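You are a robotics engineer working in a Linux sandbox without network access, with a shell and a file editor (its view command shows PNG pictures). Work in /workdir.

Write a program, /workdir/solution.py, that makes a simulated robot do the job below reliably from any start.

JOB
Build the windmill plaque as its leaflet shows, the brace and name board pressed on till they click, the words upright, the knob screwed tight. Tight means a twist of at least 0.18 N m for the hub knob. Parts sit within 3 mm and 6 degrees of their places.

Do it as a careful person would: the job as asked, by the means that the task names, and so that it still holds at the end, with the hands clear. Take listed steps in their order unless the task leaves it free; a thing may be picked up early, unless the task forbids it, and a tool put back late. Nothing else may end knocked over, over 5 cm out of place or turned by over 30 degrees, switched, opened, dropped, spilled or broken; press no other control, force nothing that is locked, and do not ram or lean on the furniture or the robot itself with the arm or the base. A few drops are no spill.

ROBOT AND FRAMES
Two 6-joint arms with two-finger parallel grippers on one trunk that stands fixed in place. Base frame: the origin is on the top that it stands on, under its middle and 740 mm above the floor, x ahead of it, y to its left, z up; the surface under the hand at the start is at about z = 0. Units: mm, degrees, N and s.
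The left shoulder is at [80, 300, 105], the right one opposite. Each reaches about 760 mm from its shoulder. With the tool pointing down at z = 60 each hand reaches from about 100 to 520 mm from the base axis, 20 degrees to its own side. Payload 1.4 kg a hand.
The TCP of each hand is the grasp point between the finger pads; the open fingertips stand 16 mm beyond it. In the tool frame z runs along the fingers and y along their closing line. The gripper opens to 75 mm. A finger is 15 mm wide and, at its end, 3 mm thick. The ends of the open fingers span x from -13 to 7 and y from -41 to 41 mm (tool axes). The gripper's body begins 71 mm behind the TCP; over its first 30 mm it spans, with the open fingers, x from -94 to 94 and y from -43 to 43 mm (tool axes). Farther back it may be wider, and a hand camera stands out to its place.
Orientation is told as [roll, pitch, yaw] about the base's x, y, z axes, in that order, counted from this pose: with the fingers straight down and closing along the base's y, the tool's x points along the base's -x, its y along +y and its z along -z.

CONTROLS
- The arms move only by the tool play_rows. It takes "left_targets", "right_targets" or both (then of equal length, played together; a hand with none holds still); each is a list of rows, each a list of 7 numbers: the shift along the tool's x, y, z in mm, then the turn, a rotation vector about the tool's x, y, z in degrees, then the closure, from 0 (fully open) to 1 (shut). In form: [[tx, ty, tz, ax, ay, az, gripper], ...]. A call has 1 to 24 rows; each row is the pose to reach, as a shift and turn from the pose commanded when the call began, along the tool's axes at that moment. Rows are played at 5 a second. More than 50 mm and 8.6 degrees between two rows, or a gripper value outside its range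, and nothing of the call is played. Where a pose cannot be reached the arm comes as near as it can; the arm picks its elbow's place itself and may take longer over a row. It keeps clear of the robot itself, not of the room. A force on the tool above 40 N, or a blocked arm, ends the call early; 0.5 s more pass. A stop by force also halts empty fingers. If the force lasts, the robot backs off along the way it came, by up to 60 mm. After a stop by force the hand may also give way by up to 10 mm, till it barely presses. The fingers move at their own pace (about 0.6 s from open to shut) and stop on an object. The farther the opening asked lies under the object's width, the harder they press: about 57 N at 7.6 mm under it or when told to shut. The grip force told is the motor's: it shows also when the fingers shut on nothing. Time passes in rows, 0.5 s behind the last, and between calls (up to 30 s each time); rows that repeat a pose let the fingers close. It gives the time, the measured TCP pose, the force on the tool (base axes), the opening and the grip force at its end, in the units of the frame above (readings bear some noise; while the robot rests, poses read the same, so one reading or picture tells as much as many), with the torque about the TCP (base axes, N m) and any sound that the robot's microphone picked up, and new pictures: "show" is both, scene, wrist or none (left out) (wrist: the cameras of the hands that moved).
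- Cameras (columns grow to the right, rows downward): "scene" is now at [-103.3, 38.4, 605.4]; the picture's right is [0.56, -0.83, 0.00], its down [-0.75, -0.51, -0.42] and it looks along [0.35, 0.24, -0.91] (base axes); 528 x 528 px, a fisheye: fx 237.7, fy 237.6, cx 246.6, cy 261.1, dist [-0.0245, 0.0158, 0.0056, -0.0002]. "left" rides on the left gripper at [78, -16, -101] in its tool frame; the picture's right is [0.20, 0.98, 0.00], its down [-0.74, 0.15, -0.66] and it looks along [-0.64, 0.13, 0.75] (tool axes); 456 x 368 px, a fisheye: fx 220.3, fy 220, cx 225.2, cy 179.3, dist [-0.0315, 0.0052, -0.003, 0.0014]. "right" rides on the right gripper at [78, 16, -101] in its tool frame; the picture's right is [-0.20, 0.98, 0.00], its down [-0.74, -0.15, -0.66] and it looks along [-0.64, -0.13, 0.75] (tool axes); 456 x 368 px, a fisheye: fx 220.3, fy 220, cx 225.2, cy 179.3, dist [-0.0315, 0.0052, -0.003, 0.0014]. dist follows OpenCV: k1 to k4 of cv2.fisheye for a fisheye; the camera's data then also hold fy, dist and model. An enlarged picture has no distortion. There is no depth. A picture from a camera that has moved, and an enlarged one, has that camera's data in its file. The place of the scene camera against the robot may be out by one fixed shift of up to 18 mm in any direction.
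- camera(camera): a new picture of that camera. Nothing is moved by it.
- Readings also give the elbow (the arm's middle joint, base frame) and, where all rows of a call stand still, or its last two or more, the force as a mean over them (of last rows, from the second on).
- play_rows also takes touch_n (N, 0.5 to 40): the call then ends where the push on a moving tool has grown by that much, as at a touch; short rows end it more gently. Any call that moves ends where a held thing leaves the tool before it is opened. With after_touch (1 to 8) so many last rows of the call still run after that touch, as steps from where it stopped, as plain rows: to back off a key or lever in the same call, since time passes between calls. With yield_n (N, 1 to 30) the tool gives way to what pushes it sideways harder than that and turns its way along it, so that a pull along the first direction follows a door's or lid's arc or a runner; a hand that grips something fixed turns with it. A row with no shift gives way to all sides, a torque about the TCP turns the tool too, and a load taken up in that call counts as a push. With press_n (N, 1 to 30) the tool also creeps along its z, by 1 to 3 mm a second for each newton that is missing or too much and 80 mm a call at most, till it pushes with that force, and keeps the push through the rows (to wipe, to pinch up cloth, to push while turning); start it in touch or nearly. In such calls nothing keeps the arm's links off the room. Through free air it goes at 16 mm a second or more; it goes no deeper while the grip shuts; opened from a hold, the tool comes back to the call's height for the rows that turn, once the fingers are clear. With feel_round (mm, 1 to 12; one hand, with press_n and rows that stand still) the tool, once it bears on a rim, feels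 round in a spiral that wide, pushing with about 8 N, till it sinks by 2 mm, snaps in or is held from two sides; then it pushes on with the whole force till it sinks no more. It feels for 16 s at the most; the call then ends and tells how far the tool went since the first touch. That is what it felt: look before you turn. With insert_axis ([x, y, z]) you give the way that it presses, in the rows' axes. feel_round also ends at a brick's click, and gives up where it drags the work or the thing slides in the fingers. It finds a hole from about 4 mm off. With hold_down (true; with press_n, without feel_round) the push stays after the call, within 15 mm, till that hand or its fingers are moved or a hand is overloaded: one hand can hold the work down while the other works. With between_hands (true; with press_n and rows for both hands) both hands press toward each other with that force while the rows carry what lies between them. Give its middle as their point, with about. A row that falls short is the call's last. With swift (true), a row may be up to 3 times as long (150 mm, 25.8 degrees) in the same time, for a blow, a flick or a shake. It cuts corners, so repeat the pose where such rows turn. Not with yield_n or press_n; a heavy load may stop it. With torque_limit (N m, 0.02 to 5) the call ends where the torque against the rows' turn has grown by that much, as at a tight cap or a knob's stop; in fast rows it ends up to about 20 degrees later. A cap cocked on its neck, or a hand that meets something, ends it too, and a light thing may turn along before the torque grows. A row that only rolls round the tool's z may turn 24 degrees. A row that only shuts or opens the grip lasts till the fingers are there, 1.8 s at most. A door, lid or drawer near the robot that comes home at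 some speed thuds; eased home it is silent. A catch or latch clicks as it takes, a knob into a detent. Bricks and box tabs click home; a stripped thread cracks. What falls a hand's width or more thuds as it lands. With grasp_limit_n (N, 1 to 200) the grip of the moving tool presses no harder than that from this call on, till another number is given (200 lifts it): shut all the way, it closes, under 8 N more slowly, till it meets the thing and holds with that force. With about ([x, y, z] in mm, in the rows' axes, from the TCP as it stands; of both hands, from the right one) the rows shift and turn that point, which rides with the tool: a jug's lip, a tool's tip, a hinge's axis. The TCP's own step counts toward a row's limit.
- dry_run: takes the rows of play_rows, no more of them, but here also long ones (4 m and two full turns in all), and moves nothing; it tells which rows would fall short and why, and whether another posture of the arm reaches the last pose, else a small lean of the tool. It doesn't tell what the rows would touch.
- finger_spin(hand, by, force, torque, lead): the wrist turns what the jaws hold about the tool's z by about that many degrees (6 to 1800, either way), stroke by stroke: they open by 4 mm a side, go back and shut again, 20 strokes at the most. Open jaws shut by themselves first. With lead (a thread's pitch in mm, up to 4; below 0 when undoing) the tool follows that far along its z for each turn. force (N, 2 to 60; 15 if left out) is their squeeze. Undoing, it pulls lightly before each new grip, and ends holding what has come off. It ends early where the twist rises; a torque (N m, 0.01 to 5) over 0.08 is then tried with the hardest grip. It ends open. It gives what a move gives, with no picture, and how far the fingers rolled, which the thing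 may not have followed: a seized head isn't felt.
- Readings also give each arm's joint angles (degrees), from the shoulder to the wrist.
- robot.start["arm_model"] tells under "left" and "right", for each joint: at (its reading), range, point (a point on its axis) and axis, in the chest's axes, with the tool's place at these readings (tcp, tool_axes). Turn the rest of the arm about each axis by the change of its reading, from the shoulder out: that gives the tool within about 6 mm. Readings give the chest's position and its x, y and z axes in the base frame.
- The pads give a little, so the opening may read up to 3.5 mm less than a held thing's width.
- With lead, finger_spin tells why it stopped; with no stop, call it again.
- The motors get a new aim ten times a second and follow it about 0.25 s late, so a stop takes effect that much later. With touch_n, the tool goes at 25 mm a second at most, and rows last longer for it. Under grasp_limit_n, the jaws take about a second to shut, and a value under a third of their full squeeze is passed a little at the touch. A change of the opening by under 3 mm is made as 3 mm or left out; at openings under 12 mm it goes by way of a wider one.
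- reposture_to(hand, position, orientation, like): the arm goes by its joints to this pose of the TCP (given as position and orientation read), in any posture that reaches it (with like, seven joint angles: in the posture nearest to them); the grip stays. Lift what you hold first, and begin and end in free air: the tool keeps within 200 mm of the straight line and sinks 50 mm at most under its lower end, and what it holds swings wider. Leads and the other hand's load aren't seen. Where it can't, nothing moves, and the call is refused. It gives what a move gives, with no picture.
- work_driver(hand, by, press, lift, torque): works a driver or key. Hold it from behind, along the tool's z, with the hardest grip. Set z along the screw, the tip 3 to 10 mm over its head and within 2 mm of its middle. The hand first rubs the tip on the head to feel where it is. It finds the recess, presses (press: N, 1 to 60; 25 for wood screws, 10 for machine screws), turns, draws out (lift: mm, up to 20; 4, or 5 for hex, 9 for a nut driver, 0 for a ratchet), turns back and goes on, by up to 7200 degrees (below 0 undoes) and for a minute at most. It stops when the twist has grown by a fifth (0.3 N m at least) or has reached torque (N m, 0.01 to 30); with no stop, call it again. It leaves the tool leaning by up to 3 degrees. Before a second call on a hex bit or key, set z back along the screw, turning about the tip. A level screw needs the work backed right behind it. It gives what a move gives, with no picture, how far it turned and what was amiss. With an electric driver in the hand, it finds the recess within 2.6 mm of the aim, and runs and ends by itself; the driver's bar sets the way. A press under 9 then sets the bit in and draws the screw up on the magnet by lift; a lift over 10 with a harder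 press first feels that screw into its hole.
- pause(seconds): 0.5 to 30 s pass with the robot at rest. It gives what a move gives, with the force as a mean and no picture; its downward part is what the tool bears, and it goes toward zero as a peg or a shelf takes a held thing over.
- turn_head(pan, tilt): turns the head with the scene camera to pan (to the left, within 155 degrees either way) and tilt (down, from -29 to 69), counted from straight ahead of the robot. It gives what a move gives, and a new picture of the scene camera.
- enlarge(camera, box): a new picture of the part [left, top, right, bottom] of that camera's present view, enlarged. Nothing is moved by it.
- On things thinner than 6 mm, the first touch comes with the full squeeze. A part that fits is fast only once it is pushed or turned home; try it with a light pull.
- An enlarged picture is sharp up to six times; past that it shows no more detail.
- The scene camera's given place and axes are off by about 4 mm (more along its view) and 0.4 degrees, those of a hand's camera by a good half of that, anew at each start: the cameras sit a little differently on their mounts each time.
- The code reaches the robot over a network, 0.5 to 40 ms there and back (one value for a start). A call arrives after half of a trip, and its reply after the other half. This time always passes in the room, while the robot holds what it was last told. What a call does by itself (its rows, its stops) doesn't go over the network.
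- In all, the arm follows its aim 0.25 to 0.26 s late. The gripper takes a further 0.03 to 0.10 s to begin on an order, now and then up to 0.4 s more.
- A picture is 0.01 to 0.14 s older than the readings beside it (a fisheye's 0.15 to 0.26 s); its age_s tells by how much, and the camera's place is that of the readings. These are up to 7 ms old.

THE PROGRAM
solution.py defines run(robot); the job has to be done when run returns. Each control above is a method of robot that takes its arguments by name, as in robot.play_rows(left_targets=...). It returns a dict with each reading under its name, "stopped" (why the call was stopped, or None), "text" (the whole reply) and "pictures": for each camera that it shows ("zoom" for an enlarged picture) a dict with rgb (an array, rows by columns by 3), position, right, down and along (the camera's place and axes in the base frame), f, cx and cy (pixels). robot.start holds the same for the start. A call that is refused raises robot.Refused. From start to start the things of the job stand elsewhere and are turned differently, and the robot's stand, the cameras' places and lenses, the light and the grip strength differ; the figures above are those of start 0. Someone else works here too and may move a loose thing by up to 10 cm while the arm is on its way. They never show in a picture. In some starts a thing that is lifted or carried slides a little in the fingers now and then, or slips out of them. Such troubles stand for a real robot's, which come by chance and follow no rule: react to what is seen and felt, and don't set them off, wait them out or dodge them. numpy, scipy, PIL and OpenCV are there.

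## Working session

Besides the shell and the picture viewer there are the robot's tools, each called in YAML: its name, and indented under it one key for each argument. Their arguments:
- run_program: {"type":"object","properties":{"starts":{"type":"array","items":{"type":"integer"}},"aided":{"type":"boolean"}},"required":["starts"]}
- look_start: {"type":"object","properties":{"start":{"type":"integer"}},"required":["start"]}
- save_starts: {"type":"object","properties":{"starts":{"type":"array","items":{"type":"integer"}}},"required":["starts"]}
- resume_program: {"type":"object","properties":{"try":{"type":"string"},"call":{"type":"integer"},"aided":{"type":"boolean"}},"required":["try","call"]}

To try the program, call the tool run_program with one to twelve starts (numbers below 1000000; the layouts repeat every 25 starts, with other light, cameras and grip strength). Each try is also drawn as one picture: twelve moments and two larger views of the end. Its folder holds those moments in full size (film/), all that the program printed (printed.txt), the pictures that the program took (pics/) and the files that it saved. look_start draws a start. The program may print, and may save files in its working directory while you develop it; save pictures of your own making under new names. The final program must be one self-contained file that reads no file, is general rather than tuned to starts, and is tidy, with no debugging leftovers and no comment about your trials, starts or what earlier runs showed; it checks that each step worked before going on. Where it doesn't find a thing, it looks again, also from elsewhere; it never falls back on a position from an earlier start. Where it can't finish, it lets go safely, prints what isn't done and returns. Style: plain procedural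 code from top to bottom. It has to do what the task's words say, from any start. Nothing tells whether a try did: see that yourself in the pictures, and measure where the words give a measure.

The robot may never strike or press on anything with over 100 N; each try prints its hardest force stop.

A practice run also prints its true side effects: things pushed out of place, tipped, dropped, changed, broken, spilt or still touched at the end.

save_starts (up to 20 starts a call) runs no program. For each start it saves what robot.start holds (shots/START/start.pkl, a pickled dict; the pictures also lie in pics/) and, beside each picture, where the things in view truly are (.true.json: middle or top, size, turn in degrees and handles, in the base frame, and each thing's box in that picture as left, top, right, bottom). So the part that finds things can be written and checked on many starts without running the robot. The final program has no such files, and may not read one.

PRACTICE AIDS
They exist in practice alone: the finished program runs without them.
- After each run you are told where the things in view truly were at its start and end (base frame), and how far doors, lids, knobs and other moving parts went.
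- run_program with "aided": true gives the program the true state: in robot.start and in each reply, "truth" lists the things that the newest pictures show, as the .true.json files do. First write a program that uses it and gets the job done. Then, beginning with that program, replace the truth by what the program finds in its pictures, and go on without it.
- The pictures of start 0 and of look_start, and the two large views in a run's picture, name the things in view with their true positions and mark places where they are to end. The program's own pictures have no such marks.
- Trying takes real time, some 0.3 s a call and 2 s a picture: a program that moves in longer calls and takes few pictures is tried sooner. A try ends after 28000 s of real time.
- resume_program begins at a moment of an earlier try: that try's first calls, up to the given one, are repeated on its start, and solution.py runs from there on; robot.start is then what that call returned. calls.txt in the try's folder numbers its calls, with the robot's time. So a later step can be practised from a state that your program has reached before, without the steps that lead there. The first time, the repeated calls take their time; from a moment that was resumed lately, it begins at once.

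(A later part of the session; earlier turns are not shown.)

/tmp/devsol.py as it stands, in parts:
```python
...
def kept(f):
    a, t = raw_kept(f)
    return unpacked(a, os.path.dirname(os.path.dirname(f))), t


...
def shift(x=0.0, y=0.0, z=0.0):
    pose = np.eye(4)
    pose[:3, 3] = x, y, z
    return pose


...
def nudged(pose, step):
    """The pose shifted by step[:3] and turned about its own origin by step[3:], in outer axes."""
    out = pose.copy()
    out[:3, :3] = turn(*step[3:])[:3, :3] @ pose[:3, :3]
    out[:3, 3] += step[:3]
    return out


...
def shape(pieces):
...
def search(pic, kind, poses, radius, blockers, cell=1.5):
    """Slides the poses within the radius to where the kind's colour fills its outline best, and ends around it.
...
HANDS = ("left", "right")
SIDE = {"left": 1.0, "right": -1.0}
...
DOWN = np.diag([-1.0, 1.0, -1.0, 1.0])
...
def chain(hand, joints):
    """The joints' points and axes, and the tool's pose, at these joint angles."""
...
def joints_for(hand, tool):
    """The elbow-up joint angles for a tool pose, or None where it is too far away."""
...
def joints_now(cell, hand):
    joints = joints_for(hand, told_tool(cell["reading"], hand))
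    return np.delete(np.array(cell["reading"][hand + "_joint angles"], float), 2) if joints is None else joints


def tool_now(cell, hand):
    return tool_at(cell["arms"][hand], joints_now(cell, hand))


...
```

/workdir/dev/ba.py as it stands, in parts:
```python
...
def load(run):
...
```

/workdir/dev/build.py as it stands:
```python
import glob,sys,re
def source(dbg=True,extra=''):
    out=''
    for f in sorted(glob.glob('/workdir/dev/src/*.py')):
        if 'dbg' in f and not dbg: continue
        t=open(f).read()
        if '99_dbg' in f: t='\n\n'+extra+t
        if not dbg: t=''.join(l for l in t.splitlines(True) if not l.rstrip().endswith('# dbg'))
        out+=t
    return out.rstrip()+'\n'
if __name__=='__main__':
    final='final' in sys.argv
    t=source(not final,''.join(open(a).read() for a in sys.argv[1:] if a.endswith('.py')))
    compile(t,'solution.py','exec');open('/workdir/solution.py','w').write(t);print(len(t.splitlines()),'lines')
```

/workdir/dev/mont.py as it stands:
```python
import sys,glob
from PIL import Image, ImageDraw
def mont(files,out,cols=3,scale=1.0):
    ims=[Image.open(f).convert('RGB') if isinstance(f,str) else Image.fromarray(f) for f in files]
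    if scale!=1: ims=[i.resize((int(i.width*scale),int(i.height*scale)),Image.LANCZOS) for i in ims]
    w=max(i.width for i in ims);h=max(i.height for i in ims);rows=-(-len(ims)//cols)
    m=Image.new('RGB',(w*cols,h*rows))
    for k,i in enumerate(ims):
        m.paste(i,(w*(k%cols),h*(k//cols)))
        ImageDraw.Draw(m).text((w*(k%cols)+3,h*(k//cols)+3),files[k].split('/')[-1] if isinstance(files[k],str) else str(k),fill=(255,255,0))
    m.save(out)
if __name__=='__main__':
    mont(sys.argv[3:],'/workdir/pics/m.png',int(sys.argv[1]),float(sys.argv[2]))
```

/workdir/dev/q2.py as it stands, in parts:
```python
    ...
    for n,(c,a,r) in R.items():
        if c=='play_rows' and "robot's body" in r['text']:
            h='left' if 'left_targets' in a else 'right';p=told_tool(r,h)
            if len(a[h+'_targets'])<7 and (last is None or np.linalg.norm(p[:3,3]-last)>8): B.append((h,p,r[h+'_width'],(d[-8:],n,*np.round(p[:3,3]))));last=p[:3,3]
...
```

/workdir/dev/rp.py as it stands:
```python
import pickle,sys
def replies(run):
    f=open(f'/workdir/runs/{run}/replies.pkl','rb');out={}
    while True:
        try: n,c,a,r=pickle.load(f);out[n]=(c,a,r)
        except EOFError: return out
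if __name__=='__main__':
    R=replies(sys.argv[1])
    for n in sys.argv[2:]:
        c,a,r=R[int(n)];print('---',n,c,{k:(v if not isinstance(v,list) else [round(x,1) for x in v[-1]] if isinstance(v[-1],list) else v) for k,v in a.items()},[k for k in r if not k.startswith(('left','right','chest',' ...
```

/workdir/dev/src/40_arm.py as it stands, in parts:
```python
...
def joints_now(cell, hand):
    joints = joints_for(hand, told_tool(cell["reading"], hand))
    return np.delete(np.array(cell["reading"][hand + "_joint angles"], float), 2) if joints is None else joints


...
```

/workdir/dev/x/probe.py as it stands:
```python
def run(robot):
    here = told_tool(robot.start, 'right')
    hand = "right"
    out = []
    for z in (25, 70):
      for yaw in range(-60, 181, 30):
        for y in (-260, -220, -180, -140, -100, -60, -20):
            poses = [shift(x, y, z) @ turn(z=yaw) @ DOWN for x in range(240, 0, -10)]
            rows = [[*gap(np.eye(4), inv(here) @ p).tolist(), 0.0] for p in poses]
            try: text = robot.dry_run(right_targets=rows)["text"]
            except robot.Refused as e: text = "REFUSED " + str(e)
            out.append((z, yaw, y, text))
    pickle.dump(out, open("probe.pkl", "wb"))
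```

```bash
. /workdir/dev/rc; python3 - <<'E'
from rp import *
import glob,re
for d in sorted(glob.glob('/workdir/runs/022_start[257]'))+sorted(glob.glob('/workdir/runs/019*')):
    R=replies(d.split('/')[-1]);tp=0
    for n,(c,a,r) in R.items():
        if c=='play_rows' and 'at its end' in r['text']:
            h='left' if 'left_targets' in a else 'right'
            print(d[-10:],n,len(a[h+'_targets']),round(r['t']-tp,1),r[h+'_joint angles'],re.search(r'can: (.*)',r['text'])[1].replace(' (1 is at the shoulder)','')[:90])
        tp=r.get('t',tp)
E
```

```text
022_start5 42 3 3.4 [42.7, 55.5, 0.0, 30.1, 77.4, 89.5, 43.8] row 1 (row 1: joint 4 at its end; short by 10.0 mm and 2.0 degrees)
022_start5 47 8 1.7 [42.7, 46.8, 0.0, 39.8, 80.9, 88.7, 43.9] row 6 (row 6: joint 4 at its end; short by 10.0 mm and 1.0 degrees)
022_start5 53 20 1.5 [34.4, 38.9, 0.0, 49.0, 82.2, 89.2, 36.9] row 3 (row 3: joint 4 at its end; short by 10.0 mm and 1.0 degrees)
022_start5 63 10 1.5 [28.7, 40.2, 0.0, 49.6, 88.1, 88.6, 32.3] row 5 (row 5: joint 4 at its end; short by 10.0 mm and 0.0 degrees)
022_start5 83 10 1.1 [29.3, 39.8, 0.0, 49.4, 87.6, 88.5, 32.7] row 3 (row 3: joint 4 at its end; short by 9.0 mm and 0.0 degrees)
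022_start5 232 4 3.6 [61.9, 50.4, 0.0, 41.2, 82.6, 89.2, -30.0] row 2 (row 2: joint 4 at its end; short by 6.0 mm and 2.0 degrees)
022_start7 406 20 4.0 [77.0, -36.6, 0.0, 125.2, 87.7, 93.0, -83.8] row 17 (row 17: joint 4 at its end; short by 4.0 mm and 5.0 degrees)
022_start7 407 6 0.7 [76.9, -37.0, 0.0, 125.2, 87.7, 93.0, -86.4] row 1 (row 1: joint 4 at its end; short by 3.0 mm and 2.0 degrees)
022_start7 634 9 2.1 [5.4, -36.3, 0.0, 123.8, 87.6, 88.7, -78.5] row 8 (row 8: joint 4 at its end; short by 7.0 mm and 0.0 degrees)
022_start7 656 9 1.9 [3.1, -35.6, 0.0, 125.1, 87.7, 87.4, -81.7] row 7 (row 7: joint 4 at its end; short by 6.0 mm and 0.0 degrees)
022_start7 667 9 2.1 [3.3, -34.8, 0.0, 124.3, 87.6, 87.4, -81.3] row 8 (row 8: joint 4 at its end; short by 5.0 mm and 0.0 degrees)
022_start7 725 9 2.1 [4.0, -35.4, 0.0, 125.2, 87.6, 87.4, -80.7] row 8 (row 8: joint 4 at its end; short by 10.0 mm and 0.0 degrees)
022_start7 754 9 2.1 [3.5, -34.1, 0.0, 123.9, 87.5, 87.4, -80.8] row 8 (row 8: joint 4 at its end; short by 4.0 mm and 0.0 degrees)
022_start7 783 9 2.1 [4.0, -34.7, 0.0, 124.8, 87.5, 87.7, -80.8] row 8 (row 8: joint 4 at its end; short by 11.0 mm and 0.0 degrees)
022_start7 841 9 2.2 [4.7, -34.8, 0.0, 124.7, 87.6, 87.9, -80.3] row 8 (row 8: joint 4 at its end; short by 10.0 mm and 0.0 degrees)
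022_start7 870 9 2.1 [5.3, -35.0, 0.0, 124.3, 87.6, 87.9, -79.4] row 8 (row 8: joint 4 at its end; short by 5.0 mm and 0.0 degrees)
022_start7 899 9 2.1 [4.8, -34.1, 0.0, 123.7, 87.7, 87.5, -79.8] row 8 (row 8: joint 4 at its end; short by 5.0 mm and 0.0 degrees)
```

```bash
. /workdir/dev/rc; ./lg 022_start5 30 62 'lag|try|stirred|plan|off seat|down|TROUBLE|picked' | cut -c1-150; python3 - <<'E'
from rp import *
R=replies('022_start5')
for n in range(39,54):
    c,a,r=R[n]
    if c=='play_rows' and 'right_targets' in a: print(n,len(a['right_targets']),[round(x,1) for x in a['right_targets'][-1]],r['right_position'],r['right_orientation'],r['right_joint angles'])
E
```

```text
[41] plan leg [6.6, 0.4] [428.99 23.67 8.99] right direct
[42] lag right [19.92 16.22 -5.21 3.53 -4.74 -0.04] 3
[43] lag right [-16.23 -14.52 3. -2.76 3.25 0.05] 4
[45] TROUBLE the mat and the plaque are not where they were
[46] lag right [-0.8 -0.5 -1.3 -0.19 0.2 -0.01] 3
[47] lag right [6.94 8.43 -20.53 -0.42 0.2 0. ] 8
[52] plan leg [6.6, 0.7] [428.99 23.67 8.99] left direct
[53] lag right [155.09 302.29 -22.9 5.73 -8.09 7.61] 20
[54] lag left [4.4 33.82 12.77 0.04 0.24 0.98] 18
[55] lag left [3.53 33.91 36.97 0.03 0.34 0.98] 5
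[58] lag left [4.96 33.39 50.9 -0.51 0.43 1.82] 9
[59] lag left [4.36 32.99 49.7 -0.51 0.53 1.82] 2
[60] lag left [4.16 33.19 49.4 -0.42 0.64 1.82] 2
[61] lag left [4.16 33.19 49.4 -0.42 0.64 1.82] 2
[61] TROUBLE the left arm does not get there
[62] lag left [3.7 33.35 48.04 -0.5 0.32 1.8 ] 3
42 3 [10.7, -6.1, -16.6, 1.7, 2.9, 0.6, 0.0] [418.8, 73.8, 94.4] [12.3, -11.9, -2.3] [42.7, 55.5, 0.0, 30.1, 77.4, 89.5, 43.8]
43 4 [22.3, -19.3, 11.8, 3.6, 4.7, 0.2, 0.0] [383.3, 43.7, 77.5] [5.7, -4.1, -1.3] [42.6, 51.3, 0.0, 41.2, 80.6, 88.7, 43.8]
46 3 [0.0, 0.0, 0.0, 0.0, 0.0, 0.0, 0.0] [382.5, 43.2, 76.2] [5.5, -3.9, -1.3] [42.6, 51.3, 0.0, 41.5, 80.6, 88.7, 43.8]
47 8 [0.6, 1.1, -62.3, -4.3, -4.2, -0.1, 0.0] [385.1, 47.1, 118.9] [9.6, -8.1, -1.7] [42.7, 46.8, 0.0, 39.8, 80.9, 88.7, 43.9]
53 20 [119.6, -368.9, -121.8, 10.2, 7.4, 8.9, 0.0] [402.2, -30.7, 137.1] [6.6, -7.4, -2.8] [34.4, 38.9, 0.0, 49.0, 82.2, 89.2, 36.9]
```

```bash
. /workdir/dev/rc; ./lg 022_start5 1 41 'lag|plan|camera|TROUBLE|route' | cut -c1-150 | tail -12; python3 - <<'E'
from rp import *
R=replies('022_start5')
for n in range(25,64):
    c,a,r=R[n]
    if c=='play_rows':
      for h in ('left','right'):
        if h+'_targets' in a: print(n,h,len(a[h+'_targets']),[round(x,1) for x in a[h+'_targets'][0]],r[h+'_position'],r[h+'_orientation'],r[h+'_joint angles'],r[h+'_force'],r['t'])
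    else: print(n,c,end='; ')
E
```

```text
[12] camera left [-0.91 -9.27 -3.84 1.31 -0.01 -0.37] plaque 226 0.92
[12] route left 1 18.00 15.00
[14] lag left [-0.13 -0.68 -0.9 0.35 -0.53 0.1 ] 22
[14] route right 1 18.00 15.00
[15] lag right [-0.31 -0.21 0.21 -0.13 0.04 -0.29] 10
[18] camera right [8.19 -22.5 3.61 -3.44 3.79 2.15] plaque 212 0.98
[28] plan leg [6.7, 6.0] [430.64 23.7 8.99] right direct
[28] route right 1 18.00 15.00
[29] lag right [18.05 16.61 2.8 4.13 -4.72 0.41] 11
[31] camera right [-3.3 -4.2 -12.21 -2.6 2.02 -0.04] plaque 209 0.90
[41] plan leg [6.6, 0.4] [428.99 23.67 8.99] right direct
[41] route right 1 18.00 15.00
25 dry_run; 26 dry_run; 27 dry_run; 28 dry_run; 29 right 11 [-24.3, 11.0, 4.9, -0.4, 0.8, 3.6, 0.0] [412.3, 66.2, 86.5] [10.2, -10.2, -1.5] [42.6, 55.0, 0.0, 32.5, 78.0, 89.7, 43.2] [-9.2, -7.5, -4.9] 38.8
30 camera; 31 enlarge; 32 dry_run; 33 dry_run; 34 dry_run; 35 dry_run; 36 dry_run; 37 dry_run; 38 dry_run; 39 dry_run; 40 dry_run; 41 dry_run; 42 right 3 [10.7, -6.1, -16.6, 1.7, 2.9, 0.6, 0.0] [418.8, 73.8, 94.4] [12.3, -11.9, -2.3] [42.7, 55.5, 0.0, 30.1, 77.4, 89.5, 43.8] [-8.2, -8.2, -6.6] 42.2
43 right 4 [7.4, -6.4, 3.9, 1.2, 1.6, 0.1, 0.0] [383.3, 43.7, 77.5] [5.7, -4.1, -1.3] [42.6, 51.3, 0.0, 41.2, 80.6, 88.7, 43.8] [0.1, -1.1, -2.4] 43.5
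44 camera; 45 enlarge; 46 right 3 [0.0, 0.0, 0.0, 0.0, 0.0, 0.0, 0.0] [382.5, 43.2, 76.2] [5.5, -3.9, -1.3] [42.6, 51.3, 0.0, 41.5, 80.6, 88.7, 43.8] [-0.2, -0.4, -1.1] 45.3
47 right 8 [0.1, 0.2, -8.9, -0.6, -0.6, -0.0, 0.0] [385.1, 47.1, 118.9] [9.6, -8.1, -1.7] [42.7, 46.8, 0.0, 39.8, 80.9, 88.7, 43.9] [-3.4, -3.3, -5.6] 47.0
48 dry_run; 49 dry_run; 50 dry_run; 51 dry_run; 52 dry_run; 53 right 20 [-9.8, -25.2, -10.2, 0.9, 0.0, 0.4, 0.0] [402.2, -30.7, 137.1] [6.6, -7.4, -2.8] [34.4, 38.9, 0.0, 49.0, 82.2, 89.2, 36.9] [3.7, 1.5, -1.9] 48.5
54 left 18 [-15.5, -13.1, -2.0, 0.1, -0.0, 0.8, 0.0] [403.6, 65.4, 95.3] [-1.2, -0.2, 2.8] [30.6, 42.6, 0.0, 52.9, 83.7, 89.1, 33.4] [8.1, -4.1, 2.2] 52.2
55 left 5 [1.5, -8.2, 9.6, 0.0, -0.1, 0.2, 0.0] [403.0, 65.3, 94.5] [-1.2, -0.1, 2.8] [30.6, 42.6, 0.0, 53.1, 83.6, 89.0, 33.5] [3.2, -0.9, 1.7] 52.9
56 camera; 57 enlarge; 58 left 9 [0.7, -4.1, 6.3, -0.1, -0.1, 0.2, 0.6] [403.9, 64.9, 95.5] [-1.2, -0.1, 2.8] [30.6, 43.0, 0.0, 52.2, 84.1, 89.0, 33.5] [-3.3, 1.8, -0.1] 54.5
59 left 2 [0.1, -0.4, 0.7, -0.0, -0.0, 0.0, 0.6] [403.3, 64.5, 94.3] [-1.2, 0.0, 2.8] [30.7, 42.9, 0.0, 52.6, 83.8, 89.0, 33.5] [7.6, -4.0, 2.2] 55.4
60 left 2 [0.1, -0.4, 0.7, -0.0, -0.0, 0.0, 0.6] [403.1, 64.7, 94.0] [-1.1, 0.1, 2.8] [30.7, 42.9, 0.0, 52.6, 83.9, 89.0, 33.5] [2.7, -1.1, 0.8] 56.3
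61 left 2 [0.1, -0.4, 0.7, -0.0, -0.0, 0.0, 0.6] [403.1, 64.7, 94.0] [-1.1, 0.1, 2.8] [30.7, 42.9, 0.0, 52.6, 83.9, 89.0, 33.5] [1.9, -0.9, 1.5] 57.2
62 left 3 [0.0, 0.0, 0.0, 0.0, 0.0, 0.0, 0.5] [402.7, 65.3, 93.3] [-1.2, -0.2, 2.8] [30.7, 42.4, 0.0, 53.7, 83.1, 89.1, 33.5] [4.8, -1.6, 1.3] 58.5
63 left 10 [-0.4, 3.7, -8.5, 0.2, -0.2, -0.2, 0.5] [403.7, 80.0, 126.7] [-2.3, -1.0, 3.5] [28.7, 40.2, 0.0, 49.6, 88.1, 88.6, 32.3] [1.1, -1.2, 0.5] 60.0
```

```bash
. /workdir/dev/rc; python3 - <<'E'
from env import *
from rp import replies
R=replies('022_start5')
c,a,r=R[29];print(np.round(a['right_targets'],1));print(r['text'])
for n in (15,): print(R[n][2]['right_position'],R[n][2]['right_orientation'],R[n][2]['right_joint angles'])
for n in range(19,29): print(n,R[n][0],R[n][2]['text'][:160])
E
ls ../runs/022_start5/film | head -20
```

```text
[[ -24.3   11.     4.9   -0.4    0.8    3.6    0. ]
 [ -47.5   23.1   12.6   -0.6    1.6    7.1    0. ]
 [ -69.1   36.2   22.9   -0.8    2.4   10.7    0. ]
 [ -88.9   50.2   35.7   -0.9    3.2   14.3    0. ]
 [-106.5   65.    50.8   -0.9    4.1   17.8    0. ]
 [-121.6   80.5   68.    -0.9    4.9   21.4    0. ]
 [-134.1   96.4   86.9   -0.7    5.8   24.9    0. ]
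 [-143.7  112.6  107.4   -0.5    6.6   28.4    0. ]
 [-150.3  128.9  129.2   -0.1    7.5   32.     0. ]
 [-150.3  128.9  129.2   -0.1    7.5   32.     0. ]
 [-150.3  128.9  129.2   -0.1    7.5   32.     0. ]]
t: 38.8
left_position: [243.2, 348.4, 159.1]
left_orientation: [0.2, -0.6, 15.1]
left_force: [0.7, 0.5, 0.5]
left_mean force: [1.1, -0.05, 0.38]
left_wrist_torque: [-0.03, -0.01, 0.02]
left_width: 75.1
left_grasp_force: 0.0
left_joint angles: [-14.7, -8.5, 0.0, 104.5, 83.3, 90.2, 0.4]
left_elbow: [42.2, 295.1, 365.9]
right_position: [412.3, 66.2, 86.5]
right_orientation: [10.2, -10.2, -1.5]
right_force: [-9.2, -7.5, -4.9]
right_mean force: [-5.92, -5.24, -4.4]
right_wrist_torque: [0.53, -0.64, 0.03]
right_width: 75.1
right_grasp_force: 0.1
right_joint angles: [42.6, 55.0, 0.0, 32.5, 78.0, 89.7, 43.2]
right_elbow: [234.0, -140.1, 257.1]
right joints allow a turn about the tool's z of: [70.0, -10.0]
chest position: [-0.1, 0.0, 105.1]
chest axes: [[1.0, 0.0, 0.0], [0.0, 1.0, 0.0], [0.0, 0.0, 1.0]]
head pan, tilt: [-10.6, 60.0]
[306.4, -152.2, 170.1] [-0.1, -14.9, 30.7] [31.0, 0.0, 0.0, 93.6, 71.6, 90.2, 0.3]
19 dry_run left hand would fall short: row 1, 2 (row 1: joint 4 at its end (1 is at the shoulder); short by 46.0 mm and 3.0 degrees; no clear posture reaches the last pose
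20 dry_run every row is in reach
21 dry_run left hand would fall short: row 1 (row 1: joint 4 at its end (1 is at the shoulder); short by 10.0 mm and 1.0 degrees; no clear posture reaches the last pose fr
22 dry_run every row is in reach
23 dry_run every row is in reach
24 dry_run every row is in reach
25 dry_run left hand would fall short: row 1, 2 (row 1: joint 4 at its end (1 is at the shoulder); short by 46.0 mm and 3.0 degrees; no clear posture reaches the last pose
26 dry_run every row is in reach
27 dry_run left hand would fall short: row 1 (row 1: joint 4 at its end (1 is at the shoulder); short by 10.0 mm and 1.0 degrees; no clear posture reaches the last pose fr
28 dry_run every row is in reach
00_0s.png
01_28s.png
02_57s.png
03_80s.png
04_107s.png
05_135s.png
06_182s.png
07_231s.png
08_293s.png
09_373s.png
10_487s.png
11_593s.png
```

```bash
. /workdir/dev/rc; cat > j1.py <<'E'
from env import *
from rp import replies
R=replies(sys.argv[1]);lo,hi=int(sys.argv[2]),int(sys.argv[3])
cmd={h:shift(398.5,298*SIDE[h],133)@DOWN for h in HANDS}
for n,(c,a,r) in R.items():
    if c!='play_rows' or n>hi: continue
    for h in HANDS:
        if h+'_targets' in a:
            row=np.array(a[h+'_targets'][-1][:6]);cmd[h]=cmd[h]@nudged(np.eye(4),row)
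            jr=np.delete(np.array(r[h+'_joint angles']),2);jc=joints_for(h,cmd[h])
            P,A,T=chain(h,jr);F=np.array(r.get(h+'_mean force',r[h+'_force']));M=np.array(r[h+'_wrist_torque'])
            tau=[A[i]@(M+np.cross(T[:3,3]-P[i],F)/1000) for i in range(6)]
            if n>=lo and h==sys.argv[4]: print(n,h,jr,'cmd-read',None if jc is None else np.round(jc-jr,1),'tau',np.round(tau,2),'SHORT' if 'out of' in r['text'] else '')
E
python3 j1.py 022_start5 0 47 right; python3 j1.py 019_start2 15 60 right | head -14
```

```text
2 right [-10.   -7.6 103.9  83.8  89.9  -0.1] cmd-read [ 0.1  0.1 -1.   1.3  0.4  0.1] tau [ 0.12 -0.09 -0.71 -0.46 -0.1   0.02] 
15 right [31.   0.  93.6 71.6 90.2  0.3] cmd-read [ 0.1  0.2 -1.   1.  -0.1 -0.1] tau [ 0.09  0.36  0.99  0.66 -0.07  0.05] 
29 right [42.6 55.  32.5 78.  89.7 43.2] cmd-read [ 0.2  1.3 -2.6  8.1 -0.2  0.4] tau [ 0.35  1.46  1.71  1.2   0.08 -0.3 ] 
42 right [42.7 55.5 30.1 77.4 89.5 43.8] cmd-read None tau [ 0.19  1.99  2.29  1.62  0.2  -0.5 ] SHORT
43 right [42.6 51.3 41.2 80.6 88.7 43.8] cmd-read [ 0.2  1.7 -4.3 10.9 -0.7  0.4] tau [-0.4   0.32 -0.06 -0.62  0.22 -0.07] 
46 right [42.6 51.3 41.5 80.6 88.7 43.8] cmd-read [ 0.2  1.7 -4.6 10.9 -0.7  0.4] tau [-0.01 -0.31 -0.38 -0.57  0.06 -0.04] 
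47 right [42.7 46.8 39.8 80.9 88.7 43.9] cmd-read None tau [ 0.12  1.48  1.26  0.27  0.19 -0.22] SHORT
15 right [ 31.7 -42.4 138.9  38.9  89.6   0. ] cmd-read [ 0.1  0.3 -0.5  0.1  0.4  0.1] tau [ 0.03 -0.42 -0.87 -0.35 -0.03 -0.01] 
19 right [43.5 50.5 42.9 79.5 98.1 43.1] cmd-read [ 0.2  0.9 -1.8  1.   0.6  0.2] tau [-0.08  0.12  0.53  0.63  0.05 -0.12] 
22 right [44.7 50.8 41.1 80.8 99.1 43.6] cmd-read [-0.   0.4 -1.1  0.8  0.2 -0.1] tau [-0.14  0.77  1.02  0.82  0.05 -0.13] 
23 right [44.5 50.  48.2 74.6 99.1 43.5] cmd-read [-0.1  0.1 -0.6  0.4  0.  -0.3] tau [-0.04 -0.45 -1.16 -1.16  0.02  0.18] 
26 right [44.1 49.7 50.4 72.4 98.9 43.3] cmd-read [-0.2  0.1 -0.2  0.1 -0.1 -0.4] tau [ 0.17 -0.04  0.54  0.72 -0.04 -0.06] 
27 right [43.9 49.6 54.3 68.6 98.9 43.1] cmd-read [-0.2  0.3 -0.9  0.5 -0.2 -0.4] tau [ 0.25 -0.69 -0.58 -0.23 -0.06  0.03] 
30 right [43.8 49.9 53.8 68.9 98.6 43.1] cmd-read [-0.1  0.  -0.4  0.2  0.1 -0.4] tau [ 0.1   0.24  1.01  1.04  0.03 -0.11] 
31 right [43.8 51.  43.9 77.6 98.6 43. ] cmd-read [-0.   0.1 -0.4  0.4  0.1 -0.3] tau [-0.31  0.56  1.19  1.17  0.12 -0.15] 
32 right [ 36.2  -9.8 120.6  59.2  94.9  21.4] cmd-read [-0.3  0.3 -0.1 -0.2 -0.  -0.5] tau [ 0.13 -0.18 -0.17  0.03 -0.07  0.05] 
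35 right [ 35.6  -8.4 124.2  54.7  94.5  20.7] cmd-read [-0.1  0.6 -0.4  0.1  0.  -0.3] tau [-0.01 -0.31 -0.43 -0.07  0.01  0.06] 
38 right [ 36.1  -7.7 124.3  54.6  94.8  21. ] cmd-read [-0.5  0.1 -0.1 -0.3 -0.1 -0.4] tau [-0.14  0.06  0.33  0.28  0.1  -0.07] 
39 right [ 35.8  -7.8 124.5  54.1  94.6  20.9] cmd-read [-0.3  0.  -0.3  0.2  0.1 -0.4] tau [ 0.14 -0.3  -0.91 -0.57 -0.12  0.12] 
40 right [ 35.8  -7.8 124.5  54.1  94.6  20.9] cmd-read [-0.3 -0.1 -0.3  0.3  0.1 -0.3] tau [ 0.33  0.02 -0.19 -0.21 -0.24  0.08] 
41 right [ 35.6  -7.9 124.4  54.2  94.6  20.7] cmd-read [-0.1 -0.1 -0.3  0.3  0.1 -0.1] tau [-0.09 -0.04 -0.18 -0.18  0.06  0.03] 
```

```bash
. /workdir/dev/rc; ls ../runs/022_start5/pics | head -30 | tr '\n' ' '; python3 - <<'E'
import cv2,numpy as np,glob,os
d='../runs/022_start5/'
fs=sorted(glob.glob(d+'pics/*.png'),key=lambda f:int(os.path.basename(f).split('_')[0]))
a=cv2.imread(d+'film/02_57s.png');ims=[cv2.resize(a,None,fx=456/a.shape[0],fy=456/a.shape[0])]+[cv2.resize(cv2.imread(f),None,fx=456/368,fy=456/368)[:456] for f in fs if 'right' in f][3:5]
cv2.imwrite('../pics/m.png',np.hstack(ims))
E
```

```text
000_left.json 000_left.png 000_right.json 000_right.png 000_scene.json 000_scene.png 003_scene.json 003_scene.png 004_scene.json 004_scene.png 005_zoom.json 005_zoom.png 006_zoom.json 006_zoom.png 007_zoom.json 007_zoom.png 011_left.json 011_left.png 012_zoom.json 012_zoom.png 013_left.json 013_left.png 018_right.json 018_right.png 019_zoom.json 019_zoom.png 020_right.json 020_right.png 033_right.json 033_right.png 
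```

View /workdir/pics/m.png

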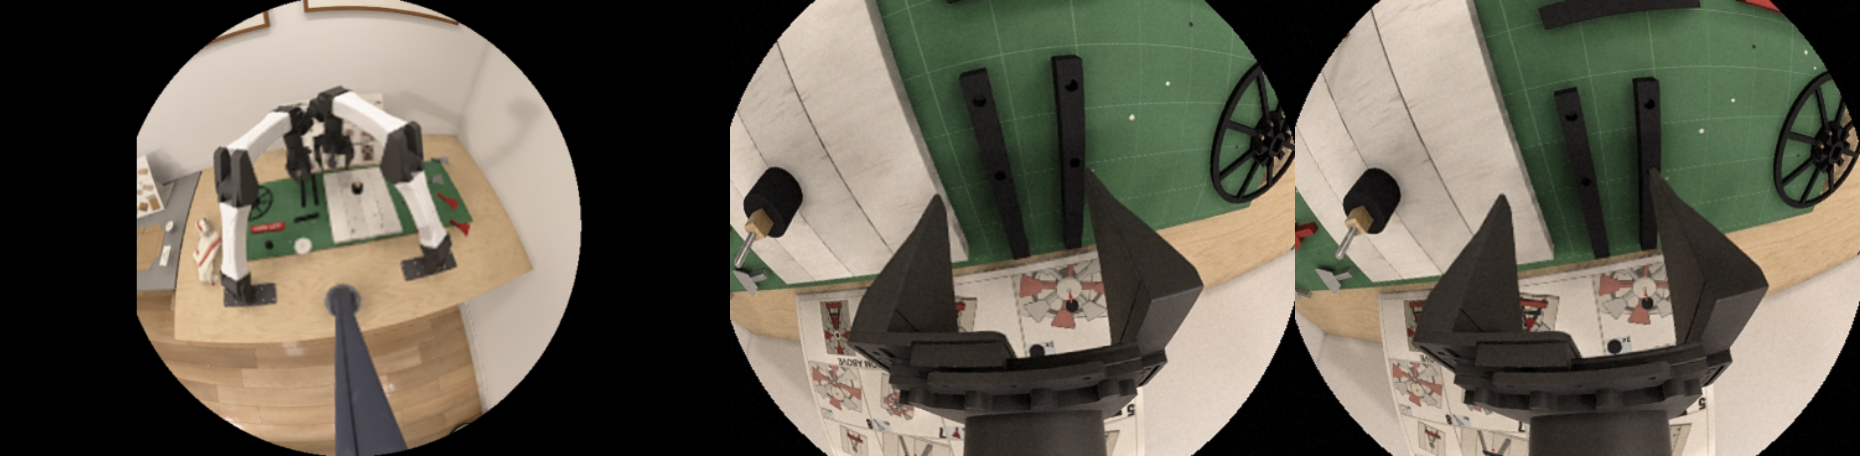

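```bash
. /workdir/dev/rc; python3 - <<'E'
from rp import *
import glob,re,numpy as np
for d in sorted(glob.glob('/workdir/runs/0[012][0-9]_*')):
    try: R=replies(d.split('/')[-1]);L=open(d+'/log.txt').read()
    except Exception:
        continue
    big=[]
    for m in re.finditer(r'\[(\d+)\] lag (\w+) \[([^\]]*)\]',L):
        v=np.array(m[3].split(),float);n=int(m[1])
        if n in R and np.linalg.norm(v[3:])>2 and 'out of' not in R[n][2]['text']: big.append((n,m[2],np.round(v,0).tolist(),R[n][2][m[2]+'_joint angles']))
    mx={h:max([r[h+'_joint angles'][4] for c,a,r in R.values() if h+'_joint angles' in r] or [0]) for h in('left','right')}
    print(d[-11:],mx,len(big))
    for b in big[:3]: print('    ',*b)
E
```

```text
/012_start1 {'left': 85.7, 'right': 87.1} 26
     390 right [8.0, 1.0, -11.0, 0.0, -3.0, 1.0] [22.8, 21.7, 0.0, 117.6, 76.6, 79.8, 20.0]
     391 right [13.0, 2.0, -15.0, 1.0, -5.0, 0.0] [23.2, 22.0, 0.0, 117.3, 76.6, 80.2, 20.2]
     392 right [17.0, 3.0, -18.0, 2.0, -6.0, 0.0] [22.9, 21.7, 0.0, 117.6, 76.2, 80.1, 20.1]
/013_start1 {'left': 83.4, 'right': 84.1} 6
     655 left [7.0, 5.0, -25.0, 0.0, 3.0, 1.0] [24.6, 11.0, 0.0, 103.3, 64.4, 90.9, -45.7]
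     658 left [6.0, 4.0, -23.0, 0.0, 3.0, 1.0] [29.4, -3.1, 0.0, 122.7, 59.9, 90.3, -20.6]
     661 left [3.0, 5.0, -29.0, 0.0, 3.0, 0.0] [17.0, 18.1, 0.0, 97.0, 63.5, 90.5, -63.0]
/016_start1 {'left': 84.8, 'right': 85.4} 0
/016_start2 {'left': 84.0, 'right': 86.3} 0
/017_start2 {'left': 84.0, 'right': 65.4} 0
/018_start2 {'left': 84.0, 'right': 65.6} 0
/019_start1 {'left': 83.9, 'right': 83.8} 0
/019_start2 {'left': 84.2, 'right': 86.3} 0
/019_start5 {'left': 87.6, 'right': 84.1} 1
     266 right [9.0, 5.0, -0.0, 1.0, -2.0, 0.0] [25.3, 36.5, 0.0, 52.7, 82.3, 89.3, 27.7]
/019_start7 {'left': 84.1, 'right': 84.5} 0
/022_start2 {'left': 84.8, 'right': 87.1} 0
/022_start5 {'left': 88.1, 'right': 87.6} 21
     29 right [18.0, 17.0, 3.0, 4.0, -5.0, 0.0] [42.6, 55.0, 0.0, 32.5, 78.0, 89.7, 43.2]
     43 right [-16.0, -15.0, 3.0, -3.0, 3.0, 0.0] [42.6, 51.3, 0.0, 41.2, 80.6, 88.7, 43.8]
     79 left [4.0, 37.0, 71.0, -1.0, -0.0, 2.0] [30.2, 41.7, 0.0, 49.7, 86.8, 88.8, 33.4]
/022_start7 {'left': 83.9, 'right': 87.7} 5
     402 right [-20.0, -39.0, 55.0, -10.0, -2.0, 122.0] [72.9, -30.9, 0.0, 132.3, 74.4, 95.5, -10.6]
     403 right [-20.0, -39.0, 55.0, -10.0, -2.0, 122.0] [72.9, -30.9, 0.0, 132.3, 74.4, 95.5, -10.6]
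     404 right [-20.0, -39.0, 55.0, -10.0, -2.0, 122.0] [72.9, -30.9, 0.0, 132.3, 74.4, 95.5, -10.6]
```

```bash
. /workdir/dev/rc; python3 - <<'E'
from env import *
for run,call in (('022_start5',28),('022_start5',41),('019_start5',264),('019_start2',396),('019_start7',270)):
    f=sorted(glob.glob(f'../runs/{run}/keep/*advance*'));f=[x for x in f if int(os.path.basename(x)[:4])<=call][-1]
    (cell,),_=kept(f)
    for h in HANDS:
        a=cell['arms'][h];j=joints_now(cell,h);print(run,call,h,'j',np.round(j),'err',np.round(a['error'][:11],1),'IK(true)',np.round(joints_for(h,tool_now(cell,h))))
E
grep -o "range[^]]*]" ../start0/*.json 2>/dev/null | head; python3 - <<'E'
import pickle,glob
s=pickle.load(open(sorted(glob.glob('/workdir/shots/*/start.pkl'))[0],'rb'));print([ (j['range']) for j in s['arm_model']['right']['joints']] if 'joints' in s['arm_model']['right'] else s['arm_model']['right'])
E
```

```text
022_start5 28 left j [-15.  -8. 105.  83.  90.   0.] err [ 0.6  0.8 -0.   0.3  0.7 -0.1  0.7 -7.6  0.1  0.  -0. ] IK(true) [-12.  -8. 105.  84.  91.   2.]
022_start5 28 right j [31. -0. 94. 72. 90.  0.] err [ -0.3   0.9   0.1   3.9   0.5  -2.6  12.4 -11.5   0.4  -0.    0. ] IK(true) [27.  2. 92. 76. 90. -6.]
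022_start5 41 left j [-15.  -8. 105.  83.  90.   0.] err [ 0.6  0.8 -0.   0.3  0.7 -0.1  0.7 -7.6  0.1  0.  -0. ] IK(true) [-12.  -8. 105.  84.  91.   2.]
022_start5 41 right j [43. 55. 32. 78. 90. 43.] err [ -0.5   3.2  -0.7   5.2   0.8  -2.7   7.9 -15.    0.5  -0.1  -0. ] IK(true) [40. 57. 34. 83. 90. 39.]
019_start5 264 left j [-15.  -7. 103.  84.  90.   0.] err [ -0.4   0.9  -0.2   0.6  -0.6  -0.5  -0.  -11.5  -2.2   0.2  -0.6] IK(true) [-12.  -8. 104.  85.  90.   2.]
019_start5 264 right j [25. 36. 56. 82. 89. 28.] err [  0.5   0.2   0.5   4.6   0.3  -1.9  20.7 -14.   -1.2   0.   -0.1] IK(true) [23. 40. 50. 89. 90. 23.]
019_start2 396 left j [-15.  -7. 103.  84.  90.  -0.] err [-0.1  1.  -0.6  0.9  0.2  1.2  7.5 -2.2 -1.3  0.1 -0.4] IK(true) [-14.  -6. 102.  85.  91.   2.]
019_start2 396 right j [27. 27. 69. 74. 96. 25.] err [-0.2  0.3  0.1 -1.7 -1.4 -1.3  2.1 -5.5 -1.8 -0.2 -0.5] IK(true) [26. 27. 70. 72. 95. 23.]
019_start7 270 left j [-15.  -8. 104.  83.  90.   0.] err [ -0.9   0.5   0.   -0.6  -1.7  -3.  -10.6   2.4  -1.1   0.2  -0.3] IK(true) [-17. -10. 106.  83.  89.  -4.]
019_start7 270 right j [ 23.  19.  89.  67.  87. -59.] err [ 0.2 -0.4  1.4  2.2  2.6 -2.3  7.4  6.9 -0.2 -0.  -0. ] IK(true) [ 23.  21.  88.  70.  90. -60.]
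{'at': [0.24, 24.88, 0.0, 72.62, 82.62, 89.87, 0.34], 'range': [[-148.0, 173.0], [-88.0, 118.0], [0.0, 0.0], [2.0, 175.0], [-88.0, 88.0], [2.0, 178.0], [-118.0, 118.0]], 'point': [[60.0, -300.0, -40.9], [80.0, -299.9, 0.0], [80.0, -299.9, 0.0], [191.1, -299.4, 239.5], [441.8, -298.4, 267.0], [481.1, -298.3, 192.9], [441.6, -298.3, 157.7]], 'axis': [[0.0, 0.0, 1.0], [-0.0041, 1.0, 0.0], [0.0, 0.0, 0.0], [-0.0041, 1.0, 0.0], [-0.0041, 1.0, 0.0], [-1.0, -0.0041, 0.0022], [-0.0022, 0.0023, -1.0]], 'slides': [False, False, False, False, False, False, False], 'tcp': [397.3, -298.0, 26.8], 'tool_axes': [[-1.0, 0.0018, 0.0022], [0.0018, 1.0, 0.0023], [-0.0022, 0.0023, -1.0]]}
```

```bash
cd /workdir; ls dev dev/src dev/x; wc -l dev/src/*; cat dev/rc; cat dev/build.py
```

```text
dev:
__pycache__
b1.py
b2.py
b3.py
ba.py
ba2.py
bound.pkl
build.py
c1.py
c2.py
cal.pkl
cols.pkl
crop.py
crop2.py
ed.py
env.py
j1.py
k1.py
kin0.py
l1.py
lg
lib0.py
m1.py
m10.py
m11.py
m12.py
m2.py
m3.py
m4.py
m5.py
m6.py
m7.py
m8.py
m9.py
mont.py
o1.py
old
p1.py
parts.py
plaque.pkl
q1.py
q2.py
rc
rp.py
src
survey.pkl
t1.py
t2.py
t3.py
t4.py
t5.py
v1.py
w1.py
x

dev/src:
00_head.py
05_dbg.py
10_pose.py
20_solids.py
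25_kit.py
30_cam.py
35_fit.py
40_arm.py
50_look.py
55_find.py
60_move.py
65_plan.py
70_hand.py
80_task.py
99_dbg.py

dev/x:
feel.py
knobview.py
probe.py
scan.py
scan2.py
    22 dev/src/00_head.py
    72 dev/src/05_dbg.py
    67 dev/src/10_pose.py
   123 dev/src/20_solids.py
   107 dev/src/25_kit.py
   149 dev/src/30_cam.py
   160 dev/src/35_fit.py
   149 dev/src/40_arm.py
   154 dev/src/50_look.py
   186 dev/src/55_find.py
   194 dev/src/60_move.py
   168 dev/src/65_plan.py
   292 dev/src/70_hand.py
   289 dev/src/80_task.py
    12 dev/src/99_dbg.py
  2144 total
export OMP_NUM_THREADS=1 OPENBLAS_NUM_THREADS=1
cd /workdir/dev
import glob,sys,re
def source(dbg=True,extra=''):
    out=''
    for f in sorted(glob.glob('/workdir/dev/src/*.py')):
        if 'dbg' in f and not dbg: continue
        t=open(f).read()
        if '99_dbg' in f: t='\n\n'+extra+t
        if not dbg: t=''.join(l for l in t.splitlines(True) if not l.rstrip().endswith('# dbg'))
        out+=t
    return out.rstrip()+'\n'
if __name__=='__main__':
    final='final' in sys.argv
    t=source(not final,''.join(open(a).read() for a in sys.argv[1:] if a.endswith('.py')))
    compile(t,'solution.py','exec');open('/workdir/solution.py','w').write(t);print(len(t.splitlines()),'lines')
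```

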